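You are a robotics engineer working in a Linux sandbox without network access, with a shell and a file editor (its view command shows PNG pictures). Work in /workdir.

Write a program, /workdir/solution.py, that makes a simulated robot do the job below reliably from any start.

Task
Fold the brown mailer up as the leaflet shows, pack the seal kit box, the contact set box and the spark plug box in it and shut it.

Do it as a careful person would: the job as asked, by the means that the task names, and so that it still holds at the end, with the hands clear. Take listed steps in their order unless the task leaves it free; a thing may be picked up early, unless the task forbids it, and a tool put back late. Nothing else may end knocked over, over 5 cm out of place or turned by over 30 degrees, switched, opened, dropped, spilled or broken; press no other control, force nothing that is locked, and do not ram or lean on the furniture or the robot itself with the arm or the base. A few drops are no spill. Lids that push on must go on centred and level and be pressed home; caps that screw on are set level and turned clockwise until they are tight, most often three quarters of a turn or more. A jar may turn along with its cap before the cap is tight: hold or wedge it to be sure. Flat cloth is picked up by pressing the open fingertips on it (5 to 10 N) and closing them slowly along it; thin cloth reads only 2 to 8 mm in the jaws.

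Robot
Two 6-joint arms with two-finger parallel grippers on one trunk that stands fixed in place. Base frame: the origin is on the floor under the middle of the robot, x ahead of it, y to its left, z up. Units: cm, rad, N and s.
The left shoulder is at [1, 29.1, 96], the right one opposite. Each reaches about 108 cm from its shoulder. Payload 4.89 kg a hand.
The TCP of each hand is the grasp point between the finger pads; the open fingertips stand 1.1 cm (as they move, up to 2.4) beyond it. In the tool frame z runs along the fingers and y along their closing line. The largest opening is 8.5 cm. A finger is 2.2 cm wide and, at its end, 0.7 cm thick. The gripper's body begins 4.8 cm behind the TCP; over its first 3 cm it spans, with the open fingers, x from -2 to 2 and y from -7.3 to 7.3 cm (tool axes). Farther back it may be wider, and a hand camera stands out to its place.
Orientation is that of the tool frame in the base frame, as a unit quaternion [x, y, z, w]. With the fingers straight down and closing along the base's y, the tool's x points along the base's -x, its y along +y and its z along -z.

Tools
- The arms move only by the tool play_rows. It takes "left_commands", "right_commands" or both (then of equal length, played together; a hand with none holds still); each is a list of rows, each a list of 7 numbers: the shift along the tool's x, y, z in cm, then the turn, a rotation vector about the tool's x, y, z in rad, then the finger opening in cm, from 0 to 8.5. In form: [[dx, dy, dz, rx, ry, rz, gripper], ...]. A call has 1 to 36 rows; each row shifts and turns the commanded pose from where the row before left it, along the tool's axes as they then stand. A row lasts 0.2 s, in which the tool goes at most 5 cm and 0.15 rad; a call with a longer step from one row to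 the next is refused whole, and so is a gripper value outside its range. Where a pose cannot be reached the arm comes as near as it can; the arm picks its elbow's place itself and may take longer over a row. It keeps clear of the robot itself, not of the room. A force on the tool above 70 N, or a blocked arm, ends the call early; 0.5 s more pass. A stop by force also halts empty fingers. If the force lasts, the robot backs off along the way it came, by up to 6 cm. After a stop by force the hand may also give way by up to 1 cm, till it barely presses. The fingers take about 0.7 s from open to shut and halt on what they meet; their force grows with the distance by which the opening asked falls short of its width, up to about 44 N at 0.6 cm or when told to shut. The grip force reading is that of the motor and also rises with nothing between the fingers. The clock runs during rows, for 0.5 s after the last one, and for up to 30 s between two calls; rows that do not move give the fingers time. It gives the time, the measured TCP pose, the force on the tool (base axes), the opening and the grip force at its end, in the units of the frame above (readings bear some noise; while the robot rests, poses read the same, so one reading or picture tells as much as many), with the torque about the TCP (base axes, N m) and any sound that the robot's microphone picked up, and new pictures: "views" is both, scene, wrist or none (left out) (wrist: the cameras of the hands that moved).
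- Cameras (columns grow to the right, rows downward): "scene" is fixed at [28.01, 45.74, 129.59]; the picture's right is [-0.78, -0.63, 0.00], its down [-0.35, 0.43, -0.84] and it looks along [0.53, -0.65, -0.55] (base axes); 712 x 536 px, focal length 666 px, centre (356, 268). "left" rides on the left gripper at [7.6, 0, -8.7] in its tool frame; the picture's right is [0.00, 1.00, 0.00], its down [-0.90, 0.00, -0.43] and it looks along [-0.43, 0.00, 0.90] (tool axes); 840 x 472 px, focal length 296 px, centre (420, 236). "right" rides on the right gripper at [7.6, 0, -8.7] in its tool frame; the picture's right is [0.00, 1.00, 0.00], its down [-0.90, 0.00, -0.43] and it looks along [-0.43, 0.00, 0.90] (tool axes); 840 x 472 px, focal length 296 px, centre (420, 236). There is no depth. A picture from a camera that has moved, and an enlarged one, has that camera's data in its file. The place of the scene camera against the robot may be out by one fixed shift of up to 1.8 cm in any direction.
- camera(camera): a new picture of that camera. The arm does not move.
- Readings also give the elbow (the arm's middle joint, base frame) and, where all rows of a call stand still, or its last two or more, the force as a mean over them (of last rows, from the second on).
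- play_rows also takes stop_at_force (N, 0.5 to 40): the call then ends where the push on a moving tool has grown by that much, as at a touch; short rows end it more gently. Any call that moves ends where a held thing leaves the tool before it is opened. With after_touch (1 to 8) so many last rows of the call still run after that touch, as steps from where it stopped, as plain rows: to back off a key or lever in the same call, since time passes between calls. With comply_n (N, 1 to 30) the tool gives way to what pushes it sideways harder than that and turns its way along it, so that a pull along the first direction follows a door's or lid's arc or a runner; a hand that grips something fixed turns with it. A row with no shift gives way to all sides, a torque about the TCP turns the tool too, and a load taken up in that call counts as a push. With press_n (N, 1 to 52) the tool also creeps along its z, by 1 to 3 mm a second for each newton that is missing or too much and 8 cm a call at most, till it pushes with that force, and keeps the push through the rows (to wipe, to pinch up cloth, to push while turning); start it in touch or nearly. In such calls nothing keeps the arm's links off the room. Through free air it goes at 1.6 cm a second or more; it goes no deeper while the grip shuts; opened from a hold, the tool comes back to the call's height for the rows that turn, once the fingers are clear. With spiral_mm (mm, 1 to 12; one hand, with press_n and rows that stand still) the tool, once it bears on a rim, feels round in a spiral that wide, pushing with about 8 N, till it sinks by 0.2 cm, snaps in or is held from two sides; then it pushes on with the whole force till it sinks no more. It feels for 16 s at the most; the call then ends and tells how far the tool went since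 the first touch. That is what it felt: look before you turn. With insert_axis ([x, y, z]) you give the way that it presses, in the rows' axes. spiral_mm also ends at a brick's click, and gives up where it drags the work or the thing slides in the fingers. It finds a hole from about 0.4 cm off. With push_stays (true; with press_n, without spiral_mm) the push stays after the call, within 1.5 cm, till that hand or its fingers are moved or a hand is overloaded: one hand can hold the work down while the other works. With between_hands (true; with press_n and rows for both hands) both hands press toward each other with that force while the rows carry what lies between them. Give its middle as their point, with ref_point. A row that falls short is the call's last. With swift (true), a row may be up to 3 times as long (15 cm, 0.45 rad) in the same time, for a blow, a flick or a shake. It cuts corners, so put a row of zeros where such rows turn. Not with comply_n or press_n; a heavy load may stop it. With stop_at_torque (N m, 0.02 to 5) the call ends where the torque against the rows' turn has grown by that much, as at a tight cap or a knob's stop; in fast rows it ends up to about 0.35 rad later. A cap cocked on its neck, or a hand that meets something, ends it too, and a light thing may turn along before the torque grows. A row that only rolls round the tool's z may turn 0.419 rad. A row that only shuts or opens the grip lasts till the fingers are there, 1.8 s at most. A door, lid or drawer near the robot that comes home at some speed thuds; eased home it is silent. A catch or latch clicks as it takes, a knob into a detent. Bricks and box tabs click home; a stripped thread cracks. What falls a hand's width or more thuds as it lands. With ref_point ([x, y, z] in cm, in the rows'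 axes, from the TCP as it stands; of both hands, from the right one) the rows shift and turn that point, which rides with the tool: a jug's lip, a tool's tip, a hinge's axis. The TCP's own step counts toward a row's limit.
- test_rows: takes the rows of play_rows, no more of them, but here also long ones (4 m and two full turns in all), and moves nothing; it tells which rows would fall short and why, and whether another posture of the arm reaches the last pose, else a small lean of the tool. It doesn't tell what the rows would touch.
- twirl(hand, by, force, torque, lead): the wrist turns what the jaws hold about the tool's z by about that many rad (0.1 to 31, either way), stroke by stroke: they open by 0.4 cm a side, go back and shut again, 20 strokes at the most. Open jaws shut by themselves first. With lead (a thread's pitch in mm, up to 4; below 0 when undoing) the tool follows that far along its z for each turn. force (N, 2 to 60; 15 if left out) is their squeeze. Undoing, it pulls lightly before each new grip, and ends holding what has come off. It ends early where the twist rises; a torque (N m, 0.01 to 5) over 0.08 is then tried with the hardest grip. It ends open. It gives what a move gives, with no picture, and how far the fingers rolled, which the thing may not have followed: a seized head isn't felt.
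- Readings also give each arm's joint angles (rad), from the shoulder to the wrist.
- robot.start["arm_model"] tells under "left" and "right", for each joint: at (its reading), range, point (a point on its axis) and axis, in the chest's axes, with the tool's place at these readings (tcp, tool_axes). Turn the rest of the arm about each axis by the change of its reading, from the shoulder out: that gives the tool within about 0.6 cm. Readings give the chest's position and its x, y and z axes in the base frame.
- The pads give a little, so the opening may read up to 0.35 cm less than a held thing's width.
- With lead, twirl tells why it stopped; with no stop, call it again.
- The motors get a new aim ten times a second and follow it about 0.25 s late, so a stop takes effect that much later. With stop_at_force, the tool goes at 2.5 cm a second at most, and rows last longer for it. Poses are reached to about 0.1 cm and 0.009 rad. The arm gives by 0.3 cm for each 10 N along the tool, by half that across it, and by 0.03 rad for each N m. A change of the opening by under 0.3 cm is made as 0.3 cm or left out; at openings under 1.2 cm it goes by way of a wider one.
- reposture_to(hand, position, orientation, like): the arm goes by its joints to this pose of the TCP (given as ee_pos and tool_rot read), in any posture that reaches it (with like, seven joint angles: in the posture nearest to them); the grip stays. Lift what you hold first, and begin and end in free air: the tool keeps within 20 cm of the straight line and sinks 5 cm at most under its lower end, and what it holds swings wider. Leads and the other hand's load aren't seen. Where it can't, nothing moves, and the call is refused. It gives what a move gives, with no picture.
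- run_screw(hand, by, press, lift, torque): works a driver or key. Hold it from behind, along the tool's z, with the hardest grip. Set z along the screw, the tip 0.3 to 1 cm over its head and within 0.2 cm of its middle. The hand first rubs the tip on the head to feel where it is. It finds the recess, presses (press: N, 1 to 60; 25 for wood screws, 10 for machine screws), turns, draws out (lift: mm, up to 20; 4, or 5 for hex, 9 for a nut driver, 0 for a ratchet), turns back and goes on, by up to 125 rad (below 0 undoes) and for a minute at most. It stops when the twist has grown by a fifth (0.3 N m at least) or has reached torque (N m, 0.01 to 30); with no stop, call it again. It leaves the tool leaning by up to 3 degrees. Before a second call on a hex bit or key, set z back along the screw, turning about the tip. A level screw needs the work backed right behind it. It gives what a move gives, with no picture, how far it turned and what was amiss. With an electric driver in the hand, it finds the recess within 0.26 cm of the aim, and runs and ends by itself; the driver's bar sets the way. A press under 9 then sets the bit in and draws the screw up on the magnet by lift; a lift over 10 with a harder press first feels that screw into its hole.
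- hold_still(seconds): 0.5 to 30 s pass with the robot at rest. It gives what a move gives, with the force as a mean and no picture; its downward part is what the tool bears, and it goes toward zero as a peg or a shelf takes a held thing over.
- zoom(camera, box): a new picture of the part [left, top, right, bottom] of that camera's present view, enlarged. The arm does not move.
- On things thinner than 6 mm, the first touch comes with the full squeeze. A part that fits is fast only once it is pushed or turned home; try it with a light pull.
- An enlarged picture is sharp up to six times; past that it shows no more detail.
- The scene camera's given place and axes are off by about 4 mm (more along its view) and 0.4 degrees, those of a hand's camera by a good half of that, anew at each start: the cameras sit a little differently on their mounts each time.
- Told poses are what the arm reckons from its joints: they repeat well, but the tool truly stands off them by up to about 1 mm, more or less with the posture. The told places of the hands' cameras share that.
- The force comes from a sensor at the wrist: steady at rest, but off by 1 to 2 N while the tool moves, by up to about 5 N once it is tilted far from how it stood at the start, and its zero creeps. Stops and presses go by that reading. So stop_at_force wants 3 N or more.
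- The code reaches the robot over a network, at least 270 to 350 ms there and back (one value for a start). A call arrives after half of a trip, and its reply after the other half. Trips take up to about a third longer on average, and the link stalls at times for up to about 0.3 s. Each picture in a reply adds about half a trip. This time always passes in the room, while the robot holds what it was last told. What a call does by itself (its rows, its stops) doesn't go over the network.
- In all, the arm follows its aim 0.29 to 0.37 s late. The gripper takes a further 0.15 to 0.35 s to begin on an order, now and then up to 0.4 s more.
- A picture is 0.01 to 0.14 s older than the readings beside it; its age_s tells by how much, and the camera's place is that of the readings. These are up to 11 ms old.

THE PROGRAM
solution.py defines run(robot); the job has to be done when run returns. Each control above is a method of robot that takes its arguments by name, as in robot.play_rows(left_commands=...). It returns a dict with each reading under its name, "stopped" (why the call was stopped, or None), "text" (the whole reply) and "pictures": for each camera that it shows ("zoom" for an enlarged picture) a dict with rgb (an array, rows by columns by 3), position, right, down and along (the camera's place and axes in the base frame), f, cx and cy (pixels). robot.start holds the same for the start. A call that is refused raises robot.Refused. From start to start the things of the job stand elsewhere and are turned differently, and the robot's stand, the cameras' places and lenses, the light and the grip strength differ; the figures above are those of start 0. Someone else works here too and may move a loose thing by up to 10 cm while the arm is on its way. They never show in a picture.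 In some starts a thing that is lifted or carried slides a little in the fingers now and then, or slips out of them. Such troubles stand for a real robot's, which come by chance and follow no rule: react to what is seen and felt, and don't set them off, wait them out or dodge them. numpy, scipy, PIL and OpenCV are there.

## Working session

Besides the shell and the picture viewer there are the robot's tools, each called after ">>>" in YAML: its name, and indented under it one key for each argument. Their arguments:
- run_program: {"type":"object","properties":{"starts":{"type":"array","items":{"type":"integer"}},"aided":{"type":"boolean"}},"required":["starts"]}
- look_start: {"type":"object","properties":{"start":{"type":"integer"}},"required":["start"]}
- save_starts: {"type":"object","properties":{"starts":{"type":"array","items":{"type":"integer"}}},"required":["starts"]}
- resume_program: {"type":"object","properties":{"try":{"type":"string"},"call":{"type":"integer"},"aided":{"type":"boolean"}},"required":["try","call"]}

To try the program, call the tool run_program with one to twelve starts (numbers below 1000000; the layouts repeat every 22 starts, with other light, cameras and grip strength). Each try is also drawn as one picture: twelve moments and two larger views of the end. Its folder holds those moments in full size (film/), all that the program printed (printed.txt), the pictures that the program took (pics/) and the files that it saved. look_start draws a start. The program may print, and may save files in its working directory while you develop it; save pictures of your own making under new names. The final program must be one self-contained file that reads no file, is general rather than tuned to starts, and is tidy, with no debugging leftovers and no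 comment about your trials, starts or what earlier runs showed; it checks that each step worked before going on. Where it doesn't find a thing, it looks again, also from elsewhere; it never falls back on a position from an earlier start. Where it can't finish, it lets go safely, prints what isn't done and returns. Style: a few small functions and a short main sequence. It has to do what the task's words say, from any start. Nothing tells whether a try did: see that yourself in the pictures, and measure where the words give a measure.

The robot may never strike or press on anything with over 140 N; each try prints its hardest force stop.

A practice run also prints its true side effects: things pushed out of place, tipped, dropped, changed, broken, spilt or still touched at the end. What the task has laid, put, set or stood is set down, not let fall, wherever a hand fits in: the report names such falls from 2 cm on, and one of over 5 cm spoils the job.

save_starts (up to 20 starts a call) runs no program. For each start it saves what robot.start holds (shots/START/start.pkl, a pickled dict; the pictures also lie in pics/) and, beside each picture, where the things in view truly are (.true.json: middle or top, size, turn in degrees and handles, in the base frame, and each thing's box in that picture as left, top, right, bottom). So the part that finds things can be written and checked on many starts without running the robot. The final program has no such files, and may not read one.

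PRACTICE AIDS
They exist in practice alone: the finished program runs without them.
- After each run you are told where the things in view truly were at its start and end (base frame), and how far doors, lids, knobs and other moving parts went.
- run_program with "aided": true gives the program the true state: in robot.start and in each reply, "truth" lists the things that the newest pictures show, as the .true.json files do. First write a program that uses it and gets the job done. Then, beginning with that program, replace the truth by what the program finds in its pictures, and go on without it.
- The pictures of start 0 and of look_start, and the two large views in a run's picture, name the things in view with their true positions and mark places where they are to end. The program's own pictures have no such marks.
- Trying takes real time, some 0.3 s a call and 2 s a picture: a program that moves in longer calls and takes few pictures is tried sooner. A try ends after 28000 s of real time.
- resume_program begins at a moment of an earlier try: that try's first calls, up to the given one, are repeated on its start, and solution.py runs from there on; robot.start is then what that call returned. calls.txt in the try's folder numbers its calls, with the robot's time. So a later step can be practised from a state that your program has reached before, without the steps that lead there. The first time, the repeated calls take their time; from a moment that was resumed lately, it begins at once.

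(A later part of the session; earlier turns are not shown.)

```bash
cd /workdir/dev; ls -la; cat lib1.py
```

```text
total 136
drwxr-xr-x 2 agent agent 4096 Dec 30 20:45 .
drwxr-xr-x 7 agent agent 4096 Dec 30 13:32 ..
-rw-r--r-- 1 agent agent  722 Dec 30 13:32 e1.py
-rw-r--r-- 1 agent agent  769 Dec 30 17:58 e10.py
-rw-r--r-- 1 agent agent  195 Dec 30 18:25 e11.py
-rw-r--r-- 1 agent agent  842 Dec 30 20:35 e12.py
-rw-r--r-- 1 agent agent  263 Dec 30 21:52 e13.py
-rw-r--r-- 1 agent agent 1283 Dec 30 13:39 e2.py
-rw-r--r-- 1 agent agent 1326 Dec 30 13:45 e3.py
-rw-r--r-- 1 agent agent 2207 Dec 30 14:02 e4.py
-rw-r--r-- 1 agent agent 1159 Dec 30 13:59 e5.py
-rw-r--r-- 1 agent agent 2292 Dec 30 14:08 e6.py
-rw-r--r-- 1 agent agent   76 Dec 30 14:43 e7.py
-rw-r--r-- 1 agent agent  804 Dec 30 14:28 e8.py
-rw-r--r-- 1 agent agent  139 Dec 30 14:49 e9.py
-rw-r--r-- 1 agent agent 7725 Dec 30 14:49 fake.py
-rw-r--r-- 1 agent agent 1511 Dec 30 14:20 hand.py
-rw-r--r-- 1 agent agent 5156 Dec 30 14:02 lib0.py
-rw-r--r-- 1 agent agent 7437 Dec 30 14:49 lib1.py
-rwxr-xr-x 1 agent agent   55 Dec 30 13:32 mk.sh
-rw-r--r-- 1 agent agent  718 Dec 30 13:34 mont.py
-rw-r--r-- 1 agent agent 3573 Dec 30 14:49 ops.py
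-rw-r--r-- 1 agent agent 1463 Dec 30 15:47 ops2.py
-rw-r--r-- 1 agent agent 2811 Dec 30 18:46 ops3.py
-rw-r--r-- 1 agent agent 5144 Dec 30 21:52 ops4.py
-rw-r--r-- 1 agent agent 1623 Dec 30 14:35 opt.py
-rw-r--r-- 1 agent agent 1072 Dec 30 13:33 rect.py
-rw-r--r-- 1 agent agent  792 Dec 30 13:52 tops.py
import numpy as np, json, time, pickle
from scipy.spatial.transform import Rotation as Rot
from PIL import Image
A=lambda *a: np.array(a[0] if len(a)==1 else a,float)
def unit(v): v=A(v); return v/np.linalg.norm(v)
def rv(v): return Rot.from_rotvec(A(v)).as_matrix()
def Rz(d): return rv([0,0,np.radians(d)])
sin=lambda a:np.sin(np.radians(a)); cos=lambda a:np.cos(np.radians(a))
DOWN=np.diag([-1.,1,-1])
def T(lu=0,lv=0,spin=0): return rv(np.radians([-lv,lu,0]))@Rz(spin)@DOWN
def mix(a,xs,*ys):
    r=[float(np.interp(a,xs,y)) for y in ys]; return r if len(r)>1 else r[0]
LOG=open('log.txt','w')
def log(*a):
    print(*[str(np.round(x,2).tolist()).replace(' ','') if isinstance(x,np.ndarray) else (round(x,2) if isinstance(x,float) else x) for x in a],file=LOG,flush=True)
HINGES={'front':('base',(-5.65,0),(-1,0)),'back':('base',(5.65,0),(1,0)),'lid':('back',(11.4,0),(1,0)),'tuck':('lid',(22.4,0),(1,0))}
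SHAPES={'base':[(-5.65,-9.82),(5.65,-9.82),(5.65,9.82),(-5.65,9.82)],'front':[(-11.4,-9.5),(-5.65,-9.5),(-5.65,9.5),(-11.4,9.5)],
 'back':[(5.65,-9.5),(11.4,-9.5),(11.4,9.5),(5.65,9.5)],'lid':[(11.4,-8.7),(22.4,-8.7),(22.4,8.7),(11.4,8.7)],
 'tuck':[(22.4,-8.3),(25.6,-8.3),(27,-7.6),(27.6,-6.2),(27.6,6.2),(27,7.6),(25.6,8.3),(22.4,8.3)]}
for s,n in ((1,'L'),(-1,'R')):
    for k,par,v,pts in (('fe','front',9.5,[(-5.9,9.5),(-5.9,14.75),(-9.7,14.75),(-11.1,12.2),(-11.1,9.5)]),('be','back',9.5,[(5.9,9.5),(5.9,14.75),(9.7,14.75),(11.1,12.2),(11.1,9.5)]),
        ('wing','lid',8.7,[(11.65,8.7),(12.3,10.3),(13.6,11.8),(15.4,12.9),(17.5,13.3),(20.2,13),(21.7,8.7)]),('outer','base',9.82,[(-5.8,9.82),(5.8,9.82),(5.8,15.65),(-5.8,15.65)]),
        ('top','outer'+n,15.65,[(-5.6,15.65),(5.6,15.65),(5.6,16.3),(-5.6,16.3)]),('inner','top'+n,16.3,[(-5.4,16.3),(5.4,16.3),(5.1,21.95),(-5.1,21.95)])):
        HINGES[k+n]=(par,(0,v*s),(0,s)); SHAPES[k+n]=[(a,b*s) for a,b in pts]
def place(panel,ang):
    if panel=='base': return np.eye(3),A(0,0,.15)
    par,p,d=HINGES[panel]; R,t=place(par,ang); p=A(*p,0)
    Q=rv(np.cross([*d,0],[0,0,1])*np.radians(ang.get(panel,0)))
    return R@Q,t+R@(p-Q@p)
def tiplen(g): return float(np.interp(g,[0,2,4.5,6.5,8.5],[2.36,2.39,2.16,1.75,1.08]))
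TIP=A([(x,y*k,z) for x in(-1.07,1.07) for y in(-1,1) for k,z in((.42,0),(.7,-.4))])
S={}
def at(p,R,g=0,n=1,off=(0,0,0),st=None):
    return (A(p)-R@(A(off)+[0,0,tiplen(g)]),R,g,n,st)
def onto(u,v,z,R,n=1,st=None): return at((u,v,z+(-(TIP@R.T)[:,2]).max()),R,n=n,st=st)
def touch(panel,pt,st,R,gap=0.,face=-1,n=1):
    Q,t=place(panel,{**S,**st}); out=Q[:,2]*face
    return at(Q@A(*pt,0)+t+out*(.15+gap+(-(TIP@R.T)@out).max()),R,n=n,st=st)
def hold(u,v,R,d=.9,above=5):
    return [onto(u,v,above,R),onto(u,v,1.,R),onto(u,v,.3,R,2),onto(u-.12*d,v,.3-d,R,2)]
NAMES={'front wall':'front','back wall':'back','lid':'lid','tuck flap':'tuck'}
for a,b in (('left','L'),('right','R')):
    for k,v in {'front ear':'fe','back ear':'be','lid wing':'wing','outer wall':'outer','wall top':'top','inner wall':'inner'}.items(): NAMES[a+' '+k]=v+b
class Bot:
    def __init__(s,robot):
        s.r=robot; s.last=robot.start; s.n=0; s.fake=type(robot).__name__=='Fake'
        s.g={h:min(8.5,max(0,robot.start[h+'_gripper_width'])) for h in ('left','right')}
        s.g={h:0 if g<.1 else g for h,g in s.g.items()}
        s.cmd={h:s.pose(h) for h in ('left','right')}
        s.P=s.shot('scene'); s.update(); s.angles()
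    def update(s):
        m=s.truth['brown mailer']; s.c=A(*m['centre'][:2],74); s.Y=Rz(m['yaw']+90)
        if s.fake and hasattr(s.r,'fix'): s.c,s.Y=s.r.fix
    def sync(s,*hs):
        for h in hs or ('left','right'): s.cmd[h]=s.pose(h)
    def pose(s,h): return A(s.last[h+'_ee_pos']),Rot.from_quat(s.last[h+'_tool_rot']).as_matrix()
    def force(s,h): return s.Y.T@A(s.last[h+'_wrist_force'])
    def tip(s,h):
        p,R=s.pose(h); return s.Y.T@(p+R[:,2]*tiplen(s.last[h+'_gripper_width'])-s.c)
    def rows(s,h,way,v,w):
        p,R=s.cmd[h]; out=[]; sts=[]
        for q,Q,g,n,st in way:
            q=s.c+s.Y@q; Q=s.Y@Q; t=Rot.from_matrix(R.T@Q).as_rotvec()
            n=int(max(n,np.ceil(np.linalg.norm(q-p)/v-1e-6),np.ceil(np.linalg.norm(t)/w-1e-6))); d=(q-p)/n
            for i in range(n):
                out.append([*(R.T@d),*(t/n),g]); R=R@rv(t/n); sts.append((st,(i+1)/n))
            p,R=q,Q
        s.g[h]=g; s.cmd[h]=(p,R); s.sts[h]=sts
        return out
    def go(s,left=None,right=None,v=4.,w=.14,tag='',**kw):
        s.sts={}; rows={h:s.rows(h,way,v,w) for h,way in (('left',left),('right',right)) if way}
        n=max(len(x) for x in rows.values())
        for h in rows: rows[h]+= [[0]*6+[s.g[h]]]*(n-len(rows[h]))
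        for i in range(0,n,36):
            if s.fake: s.r.note(s,i,tag,S,place,SHAPES)
            s.last=s.r.play_rows(views='none',**{h+'_commands':[[float(x) for x in r] for r in rows[h][i:i+36]] for h in rows},**kw); s.n+=1
            log(s.n,tag,'t',s.last['t'],*[x for h in ('left','right') for x in (h[0].upper(),*((s.tip(h).round(1),) if h in rows else ()),'F'+str(s.force(h).round().astype(int).tolist()).replace(' ',''),*([s.last[h+'_gripper_width']] if s.g[h] or s.last[h+'_gripper_width']>.1 else []))],(s.last['stopped'] or '')[:70], *[l for l in s.last['text'].split('\n') if 'sound' in l or 'short' in l or 'hear' in l])
            if s.last['stopped']:
                s.sync(*rows)
                if 'stop_at_force' not in kw: s.look('stop'); raise Stop
                break
        return s.last
    def side(s,sg,mover=None,holder=None,**kw):
        M=np.diag([1.,sg,1]); f=lambda way: way and [(M@p,M@R@M,g,n,st and {(k[:-1]+'R' if sg<0 and k[-1]=='L' else k[:-1]+'L' if sg<0 and k[-1]=='R' else k):a for k,a in st.items()}) for p,R,g,n,st in way]
        a,b=f(mover),f(holder)
        return s.go(*((a,b) if sg>0 else (b,a)),**kw)
    def shot(s,cam,name=None,box=None):
        r=s.r.zoom(camera=cam,box=list(box)) if box is not None else s.r.camera(camera=cam); s.n+=1
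        P=r['pictures']['zoom' if box is not None else cam]
        if name: Image.fromarray(P['rgb']).save(name+'.png'); pickle.dump(P,open(name+'.pkl','wb'))
        s.truth={t['name'].replace('brown mailer ',''):t for t in r.get('truth',[])}
        return P
    def angles(s):
        log('   ',' '.join(sorted(NAMES[k]+'=%g'%round(t['now']) for k,t in s.truth.items() if 'now' in t and abs(t['now'])>.6)),*[(t['centre'],t['yaw']+90,t['tilt']) for k,t in s.truth.items() if k=='brown mailer'])
    def look(s,name=None,cam='scene',c=(0,0,5),r=22):
        box=boxof(s.P,s.c+s.Y@A(c),r) if name else (0,0,20,20)
        s.shot(cam,name,box if cam=='scene' else None); s.angles()
class Stop(Exception): pass
def boxof(P,c,r):
    d=A(c)-P['position']; z=d@P['along']; x=d@P['right']/z*P['f']+P['cx']; y=d@P['down']/z*P['f']+P['cy']; k=r/z*P['f']
    H,W=P['rgb'].shape[:2]
    return [int(max(0,x-k*1.33)),int(max(0,y-k)),int(min(W,x+k*1.33)),int(min(H,y+k))]
def run(robot):
    try: main(Bot(robot))
    except Stop: pass
def sense(b):
    if b.fake: return
    b.look(); b.update(); S.update({NAMES[k]:t['now'] for k,t in b.truth.items() if 'now' in t})
def stages(b,fs,k,state):
    if b.fake:
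        b.r.quiet=True
        for f in fs[:k]: f(b)
        b.r.quiet=False
    else:
        S.update(state)
        up={h:[(b.Y.T@(b.cmd[h][0]+[0,0,2.5]-b.c),b.Y.T@b.cmd[h][1],b.g[h],3,None)] for h in b.cmd if b.force(h)[2]>8}
        if up: b.go(**up); b.sync()
    for f in fs[k:]: f(b)
```

```bash
cd /workdir/dev; for f in ops.py ops2.py ops3.py ops4.py e12.py e13.py; do echo "=========== $f"; cat $f; done
```

```text
=========== ops.py
PARK=at((-8,24,16),T())
def under(hinge_u,sg,a,r,v,R,st=None,n=1):
    out=A(sg*sin(a),0,-cos(a))
    return at(A(hinge_u+sg*r*cos(a),v,.15+r*sin(a))+out*(.15+(-(TIP@R.T)@out).max()),R,st=st,n=n)
def raise_base(b):
    RR=T(18,-25,90); V=2; X=(-1.07,0,0)
    b.go(right=hold(10.1,V,RR,1.5),left=[at((-12.2,V,8),T(),off=X),at((-12.2,V,1),T(),off=X),at((-12.2,V,-.12),T(),off=X,n=4)],tag='A hold')
    b.go(left=[at((-11.1,V,-.12),T(),off=X)],v=.25,tag='A push')
    edge=lambda a,r,lean: at((5.65-r*cos(a),V,r*sin(a)),T(-lean),off=X)
    RL=T(-40); up=lambda a,r=15.8: under(5.65,-1,a,r,V,RL)
    b.go(left=[edge(2,16.72,0),edge(5,16.68,5),edge(10,16.62,15),edge(15,16.55,28),edge(20,16.5,40)],v=.5,w=.06,tag='A lift')
    b.go(left=[up(25,17),up(32,16.3),up(40,16),up(50),up(62),up(74),up(84),up(90),under(5.65,-1,90,15.8,V,RL,n=2)],v=2,tag='A raise')
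    b.look()
    b.go(left=[up(70),up(50),up(30),onto(-10,V+1,.4,T(-42,12))],v=3,tag='A wait')
def start_front(b):
    RR=T(18,-25,90); R2=T(10,-30,0); H=(1.5,1); V=3; r=5.65-H[0]
    press=lambda a: onto(5.65-r*cos(a),H[1],r*sin(a)+.3,R2)
    b.go(right=[onto(10.1,2,2,RR),onto(8,1,7,T(18,-28,45)),onto(4.5,H[1],6,R2),press(55)],v=2,tag='C over')
    S['back']=38
    b.go(right=[press(40),press(25),press(10),onto(H[0]-.15,H[1],-1.2,R2,4)],v=.6,tag='C press')
    lean=T(-42,15)
    fw=lambda a,r=4.8: touch('front',(-5.65-r,V),{'front':a},lean)
    b.go(left=[fw(30,5.3),fw(45,5.1),fw(60,4.9)]+[fw(a) for a in (75,85)],v=.7,tag='C bend')
    b.look(); S.update(front=43)
    b.go(left=[fw(65),fw(38,5.3),at((-14,8,8),lean),at((-6,22,20),T(0,10,-60))],v=3,tag='C back')
    b.look(); b.update()
    return H,R2
def fold_back(b,H0,R0):
    H=(-2.4,-3.5); R2=T(-36,-24,10); V=1.5
    RL=T(0,35,-158); X=(-1.07,0,0)
    def wing(a,r=15.1,du=0,d=2.6): return at(A(5.65+r*cos(a)+du,11.3,r*sin(a))+RL[:,2]*d,RL,off=X,st={'back':max(a,38)})
    b.go(right=[onto(*H0,1.5,R0,2),onto(*H,2,R2),onto(*H,.3,R2,2),onto(H[0]-.15,H[1],-1.2,R2,2)],left=[at((10,24,20),T(0,20,-120)),at((22.5,17,15),RL),wing(18,du=1.2)],tag='B reach')
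    back=lambda a,r,v,R=RL: touch('back',(5.65+r,v),{'back':a,'lid':float(np.interp(a,[124,172],[0,-52]))},R)
    R3=T(14,18,-158); R4=T(8,20,-158)
    b.go(left=[wing(a) for a in(22,30,40,50,60,72,85)]+[back(98,12.5,9.3),back(108,11.5,7.5,T(8,30,-158)),back(112,9,4,R3),back(113,4.5,V,R3),back(121,4.5,V,R3)],v=1.2,tag='B lid')
    b.go(left=[back(a,4.5,V,R4) for a in(135,150)],v=.5,tag='B 150')
    b.look()
    b.go(left=[back(a,4.5,V,R4) for a in(160,172)],v=.4,tag='B 172')
    b.look('b2'); S.update(back=85,beL=-35,beR=-35,lid=-17)
    b.go(left=[back(150,4.5,V,R4),back(130,4.5,V,R3),at((7,V,4.8),R3),at((13,6,4),T(8,35,-158))],v=1.5,tag='B back')
    b.go(left=[at((15,18,6),T(8,35,-158)),at((12,28,14),T(0,10,-100)),PARK],tag='B park')
    b.look('b3'); b.update()
    return H,R2
def fold_front(b,H0,R0):
    R2=T(-8,-30,0); H=(2.6,-1.5); V=3
    lean=lambda a: T(*mix(a,[50,122,165],[-42,-30,-22],[18,24,24]))
    fw=lambda a,r=4.6: touch('front',(-5.65-r,V),{'front':a},lean(a))
    b.go(right=[onto(*H0,1.5,R0,2),onto(*H,2,R2),onto(*H,.3,R2,2),onto(H[0]-.15,H[1],-1.3,R2,2)],left=[at((-14,V+3,6),lean(0)),at((-12.8,V,1.8),lean(0)),fw(38)],tag='F hold')
    b.go(left=[fw(a) for a in (60,75,90,105,120,135,150)],v=.7,tag='F 150')
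    b.go(left=[fw(a) for a in (160,172)],v=.5,tag='F fold')
    b.look('f1'); S.update(front=86,feL=-35,feR=-35)
    b.go(left=[fw(a) for a in (150,130,110,90,70)]+[at((-13,8,10),lean(70)),PARK],v=2,tag='F back')
    b.look('f2'); b.update()
    return H,R2
=========== ops2.py
def walls(b):
    raise_base(b); fold_front(b,*fold_back(b,*start_front(b)))
def mirror(st,s): return st if s>0 else {(k[:-1]+{'L':'R','R':'L'}[k[-1]] if k[-1] in 'LR' else k):a for k,a in st.items()}
def ears(b,s):
    RH=T(0,-22,90); H=(0,-3.3)
    def ear(name,wall,sg,a,R,r=3.7,h=2.2,gap=0):
        w=S[wall]+mix(a,[-35,20,90,160],[0,5,0,-12])
        return touch(name,(sg*(5.65+h),9.5+r),{name:a,wall:w},R,gap=gap)
    Rb=lambda a: T(*mix(a,[-30,30,90,135,175],[0,-5,-15,-22,-22],[48,45,35,22,15],[-10,0,0,0,0]))
    be=lambda a,**k: ear('beL','back',1,a,Rb(a),**k)
    b.side(s,[at((2,28,12),Rb(0)),at((12,20,4),Rb(0)),be(-52,r=4.7,h=1.6,gap=.3)],[at((0,-4,10),RH)]+hold(*H,RH,1.2),tag='D reach')
    b.side(s,[be(-30,r=4.4,h=1.8)]+[be(a) for a in range(-10,171,15)],v=1.2,tag='D back')
    b.look('d%d'%s); S.update(mirror({'beL':92},s))
    Rf=lambda a: T(*mix(a,[-30,30,90,135,175],[-15,-10,0,8,12],[10,20,30,22,15],[0,0,0,0,0]))
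    fe=lambda a,**k: ear('feL','front',-1,a,Rf(a),**k)
    b.side(s,[be(150),at((1,4.5,3),Rb(170)),at((0,5,9),Rb(170)),at((-10,12,9),Rf(-50)),fe(-55,r=4.2,gap=.3)],v=2.5,tag='D over')
    b.look()
    b.side(s,[fe(-30,r=4.2)]+[fe(a) for a in range(-10,171,15)],v=1.2,tag='D front')
    b.look(); S.update(mirror({'feL':92},s))
    b.side(s,[fe(150),at((-1,4.5,3),Rf(170)),at((-1,5,10),Rf(170)),PARK],v=3,tag='D park')
    b.side(s,None,[onto(*H,1.5,RH,2),at((0,-4,10),RH)],tag='D release')
    b.look('e%d'%s); b.update()
=========== ops3.py
RH=T(0,-22,90); HH=(0,-3.3)
def nudge(b,s):
    Rn=T(5,65,0); R=T(-15,10)
    w=lambda a,v=11.9: touch('wingL',(16.5,v),{'back':a},Rn)
    f=lambda a: touch('front',(-10.2,6),{'front':a},R)
    b.side(s,[at((-12,12,8),R),f(55),f(75),f(92),f(92)[:3]+(2,{'front':90}),f(70),at((-11,14,9),R),at((5,22,10),T(0,45)),w(50,17),w(50),w(65),w(80),w(94),w(94)[:3]+(2,{'back':90}),w(80),w(80,17)],[at((0,-4,10),RH)]+hold(*HH,RH,1.2),v=3,tag='N')
    b.look('n'); S.update(front=86,back=84)
def side(b,s):
    R0=T(0,0,-90); X=(-1.07,0,0)
    b.side(s,[at((0,25,8),R0),at((0,23,1),R0,off=X),at((0,23,-.12),R0,off=X,n=4)],([at((0,-4,10),RH)] if s>0 else [])+hold(*HH,RH,1.2,above=3),tag='E reach')
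    b.side(s,[at((0,21.55,-.12),R0,off=X)],v=.25,tag='E push')
    def edge(p,over=.42):
        st={'topL':p*.5,'innerL':p*.5}; Q,t=place('innerL',st)
        return at(Q@A(0,21.95-over,-.15)+t,R0,off=X,st=st)
    b.side(s,[edge(4),edge(8),edge(8,-.6)],v=.4,tag='E pry')
    b.look()
    b.side(s,[at((0,22.5,.03),R0,off=X,n=2),at((0,22.5,.03),R0,off=X,n=1),at((0,21.7,.03),R0,off=X,n=3)],tag='E again')
    b.look()
    def ramp(p,lean,over):
        st={'topL':p*.5,'innerL':p*.5}; Q,t=place('innerL',st)
        return at(Q@A(0,21.95-over,-.15)+t,T(0,lean,-90),off=(-1.07,0,-.7),st=st)
    b.side(s,[ramp(12,8,.25),ramp(16,20,.25),ramp(20,32,.25),ramp(23,42,.25)],v=.5,w=.09,tag='E lift')
    b.look()
    arc=lambda a,r,lean=42: at((0,9.82+r*cos(a),r*sin(a)),T(0,lean,-90),off=X,st={'outerL':a-3,'topL':8,'innerL':8})
    inner=lambda o,p,R,r=4.7: touch('innerL',(0,16.3+r),{'outerL':o,'topL':max(p-14,p/2),'innerL':min(14,p/2)},R)
    b.side(s,[arc(13,9.8),arc(22,8.5),arc(36,8.3),arc(50,8.3,38)],v=1,tag='E under')
    b.look()
    b.side(s,[inner(65,15,T(0,30,-80),2.2),inner(88,15,T(0,25,-55),2.2),inner(90,40,T(0,15,-25),2.3),inner(90,65,T(0,5,0),2.6),inner(90,82,T(),3.1)],v=1.2,tag='E raise')
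    b.look()
    jaw=lambda vin,g,z,p,n=1: at((0,vin+g/2,z),T(),g=g,n=n,st={'outerL':90,'topL':min(85,p*.8),'innerL':p-min(85,p*.8)})
    b.side(s,[jaw(6.3,g,6.9,82,2) for g in (1.5,3,4.3,5.5,5.5)],tag='E open')
    b.look()
    b.side(s,[jaw(6.3,5.5,5,110)],v=.6,tag='E down')
    b.look()
    b.side(s,[jaw(6.3,4.8,4.4,120,2),jaw(6.3,4.1,3.8,128,2),jaw(6.8,3.6,3,138,2),jaw(7.7,3.6,2.9,150,3)],tag='E in')
    b.look()
    b.side(s,[jaw(9.5-g/2,g,2.9,180,2) for g in (2.7,1.8,0)],tag='E pinch')
    log({k:v for k,v in b.last.items() if 'left' not in k and 'right' not in k and k not in('pictures','truth')})
    b.look(); S.update(mirror(dict(outerL=90,topL=80,innerL=100,feL=90,beL=90),s))
    b.side(s,[at((0,9.5,2.9),T(),g=2.6,n=3)],tag='E let go')
    b.side(s,[at((0,9.5,10),T(),g=2.6),PARK],tag='E leave')
    b.side(s,None,[onto(*HH,1.5,RH,2),at((0,-4,10),RH)],tag='E release')
    b.look('s%dc'%s); b.update()
=========== ops4.py
def seat(b):
    w=[at((0,12,10),T(0,15)),onto(0,9.4,7.2,T(0,15)),onto(0,9.4,6.2,T(0,15),2),onto(-.1,9.4,5.1,T(0,15),3)]
    M=np.diag([1.,-1,1]); m=lambda w:[(M@p,M@R@M,*r) for p,R,*r in w]
    b.go(w,m(w),tag='seat'); b.look()
    w=[onto(0,9.4,8,T(0,15),2),PARK]
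    b.go(w,m(w),tag='seat up'); b.look()
def shove(b,h,v0,v1,W):
    sg=np.sign(v1-v0); R=T()
    b.go(**{h:[at((0,v0-sg*(W/2+1.5),8),R),at((0,v0-sg*(W/2+1.5),.9),R,n=4),at((0,v1-sg*(W/2+.8),.9),R,n=6),at((0,v1-sg*(W/2+1.5),1.5),R,n=2),at((0,v1-sg*(W/2+1.5),10),R)]},tag='shove')
def pack(b):
    b.go(right=[at((0,-2,12),T())]); shove(b,'right',0,6.2,2.4)
    for name,s,v,v1,xy in (('seal kit box',-1,-2,-5.15,(85.7,-33.1,91,4.5)),('contact set box',-1,1.05,0,(81.9,-16.3,-84,4.))):
        h='left' if s>0 else 'right'; go=lambda w,**k:b.go(**{h:w},**k)
        c=b.Y.T@(A(*xy[:2],74)-b.c); W=xy[3]; a=(xy[2]-1+80)%180-80; R=T(0,0,a); G=W+2.4
        go([at((0,s*16,14),T()),at(c+[0,0,14],R,G),at(c+[0,0,3.5],R,G),at(c+[0,0,1.1],R,G,3)],tag='reach')
        p=b.Y.T@(b.cmd[h][0]-b.c); tcp=lambda q,R,g,n=1:(A(q),R,g,n,None)
        go([tcp(p,R,W-.2,2)],tag='grip')
        g=W-.2; R2=T(); z=p[2]
        go([tcp(p+[0,0,3],R,g,2),tcp(p+[0,0,8],R,g),tcp((0,s*16,z+8),R2,g),tcp((0,v,z+8),R2,g),tcp((0,v,z+1.5),R2,g,3),tcp((0,v,z+.33),R2,g,3)],v=3,tag='carry')
        go([tcp((0,v,z+.33),R2,W+.6,2)],tag='open')
        go([tcp((0,v,z+8),R2,W+.6,4)],tag='up')
        if v1: shove(b,h,v,v1,W)
        b.look()
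    b.side(-1,[PARK]); b.look('p'); b.update()
M=np.diag([1.,-1,1])
def mir(w): return [(M@p,M@R@M,g,n,st and mirror(st,-1)) for p,R,g,n,st in w]
def edge_on(panel,pt,st,gam,g,back=0,n=1):
    Q,t=place(panel,{**S,**st}); z=-Q@A(cos(gam),sin(gam),0); y=Q[:,2]*-1
    R=np.c_[np.cross(y,z),y,z]
    return (Q@A(*pt,0)+t-z*(back+2.36),R,g,n,st)
def crease(b):
    lidgrip=lambda g,back=0,n=1:edge_on('lid',(19.4,7),{},62,g,back,n)
    GA=48
    wing=lambda a,g=0,back=0,n=1:edge_on('wingL',(17.3,10.2),{'wingL':a},GA,g,back,n)
    tk=lambda a,r=4.1:touch('tuck',(22.4+r,0),{'tuck':a},T(mix(a,[0,110],[4,-8]),15))
    via=at((4,24,20),T(10,40,-60),7)
    b.go([at((2,14,26),T(4,20)),at((13,6,25),T(4,20))],mir([via,lidgrip(7,9),lidgrip(7,0,4)]),tag='G reach')
    b.go(None,mir([lidgrip(0,0,2)]),tag='G pinch')
    b.go([at((14,0,23),T(4,15)),tk(-20)],tag='T reach')
    b.go([tk(a) for a in range(0,113,14)],v=1.2,tag='T fold'); S.update(tuck=58)
    b.go([tk(90),tk(60),at((6,4,25),T(0,20)),at((6,20,23),T(10,35,-50),4),wing(0,4,8),wing(0,4,0,4)],v=3,tag='T off')
    b.go([wing(0,0,0,2)],tag='G grip'); b.look()
    b.go(None,mir([lidgrip(2,0,2)]),tag='G open')
    b.go(None,mir([lidgrip(2,3.5,3),wing(0,2,1.5,3),wing(0,2,0,2)]),tag='G shift')
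    b.go(None,mir([wing(0,0,0,2)]),tag='G grip'); b.look('g0')
    both=lambda w,**k:b.go(w,mir(w),**k)
    both([wing(a) for a in range(15,91,15)],w=.1,tag='G fold'); b.look('g1')
    both([wing(a) for a in range(75,44,-15)],w=.1,tag='G ease'); S.update(wingL=45,wingR=45)
    both([wing(45,2.5,0,2)],tag='G open')
    both([wing(45,2.5,8,4)],tag='G leave'); b.look('g2'); sense(b)
def shut(b):
    both=lambda w,**k:b.go(w,mir(w),**k)
    l0=S['lid']; G=3
    def vee(l,s,out=0,fw=0,ps=25,gam=66,n=1):
        st={'wingL':mix(out,[0,2.4],[100,45]),'lid':l}
        Q,_=place('lid',{**S,**st}); W,t=place('wingL',{**S,**st,'wingL':100})
        d0=Q@A(0,-cos(ps),sin(ps)); y=-Q@A(0,sin(ps),cos(ps)); z=d0*sin(gam)-Q[:,0]*cos(gam); x=np.cross(y,z)
        return at(W@A(11.4+s,11.3,-.15)+t+[0,out,0]+Q[:,2]*fw,np.c_[x,y,z],G,n,off=(1.07*np.sign(x@d0),-G/2,0),st=st)
    both([vee(l0,9,9),vee(l0,8.3,3.5)],tag='W reach')
    both([vee(l0,8.3,0)],v=.5,tag='W in'); b.look('w1')
    both([vee(l,mix(l,[l0,25,54],[8.3,6.9,6.6])) for l in np.linspace(l0,54,8)[1:]],v=1,w=.1,tag='W lid'); b.look('w2')
    S.update(lid=52,wingL=92,wingR=92)
    both([vee(54,6.6,1,-.5,n=2)[:4]+(None,),vee(54,7,8,-2)[:4]+(None,)],tag='W off'); b.look('w3'); b.update()
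    RB=T(28,-28,90); G=3.6; V=0
    stop=lambda gap,z=3.5,n=1:touch('back',(5.65+z,V),{},RB,gap,n=n)
    def tk(l,a,r=3,lean=-25,n=1):
        st={'lid':l,'tuck':a}; Q,t=place('tuck',{**S,**st})
        return at(Q@A(22.4+r,V,-.15)+t,T(lean,0,-90),G,n,off=(0,-G/2,0),st=st)
    def top(l,a,lean,n=1):
        st={'lid':l,'tuck':mix(l,[72,90],[100,91])}; Q,t=place('lid',{**S,**st})
        return at(Q@A(22.4-a,V,-.15)+t,T(lean,0,-90),G,n,off=(0,G/2,0),st=st)
    b.go([at((0,16,22),T(0,20,-90),G),at((-1,V,20),T(-10,0,-90),G),tk(35,60,2.4,-8)],[at((12,-12,12),RB),stop(2.5,5),stop(.1,n=3)],tag='K reach')
    b.go([tk(46,62,2.5,-16),tk(57,66,2.7)],v=.7,tag='K set'); b.look()
    b.go([tk(57,a) for a in (78,90,102,112)],v=.6,tag='K tuck'); b.look('k1')
    b.go([tk(63,112,2.7,-27),tk(68,110,2.4,-27),tk(73,107,2,-25)],v=.5,tag='K in'); b.look('k2')
    b.go([top(76,2.2,-10),top(80,2,0),top(86,1.8,3),top(92.5,1.8,3,3)],v=.5,w=.1,tag='K press'); b.look('k3')
    S.update(lid=90,tuck=91)
    b.go([at((-5.5,V,10),T(0,0,-90),G,4),at((-6,20,16),T(),0)],[stop(2.5,5,3),at((10,-18,14),T(0,-10,45)),at((-6,-24,16),T())],tag='K clear')
    b.r.hold_still(seconds=5); b.look('k4')
=========== e12.py
RH=T(0,-22,90); HH=(0,-3.3)
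def seat(b,s):
    j=lambda z,g=0,n=1: [at((0,9.5,z+tiplen(g)-2.36),T(),g=g,n=n)]
    def go(w,tag):
        try: b.side(s,w,tag=tag)
        except Stop: pass
        b.look()
    go(j(2.9),'pinch')
    if b.last[('left' if s>0 else 'right')+'_gripper_width']>1.2: go(j(3.6,n=4),'up')
    go(j(2.5,n=5),'down')
    go(j(2.5,2.6),'open')
    b.side(s,[at((0,9.5,10),T(),g=2.6),at((0,16,12),T(),g=2.6)],tag='leave')
    b.look()
def main(b):
    S.update(back=85,front=87,lid=-15)
    b.cmd['left']=(b.c+b.Y@at((0,9.5,2.9),T())[0],b.Y@T())
    seat(b,1)
    b.sync()
    b.side(1,hold(0,3.3,T(0,22,-90),1.2,above=10),[onto(*HH,2,RH,2),at((0,-4,10),RH),at((0,-9.5,10),T(),g=2.6)])
    b.side(-1,[at((0,9.5,3),T(),g=2.6)])
    seat(b,-1)
    b.side(-1,[PARK],[at((0,-4,10),RH),at((-8,-24,16),T())])
    b.look('end')
=========== e13.py
def init(b): S.update(back=89,front=89,lid=-15,**{k+n:a for n in 'LR' for k,a in dict(fe=90,be=90,outer=90,top=85,inner=95).items()})
def main(b):
    init(b)
    stages(b,[lambda b:b.go([PARK],[at((-8,-24,16),T())]) if b.fake else 0,seat,pack,crease,shut],3,{})
```

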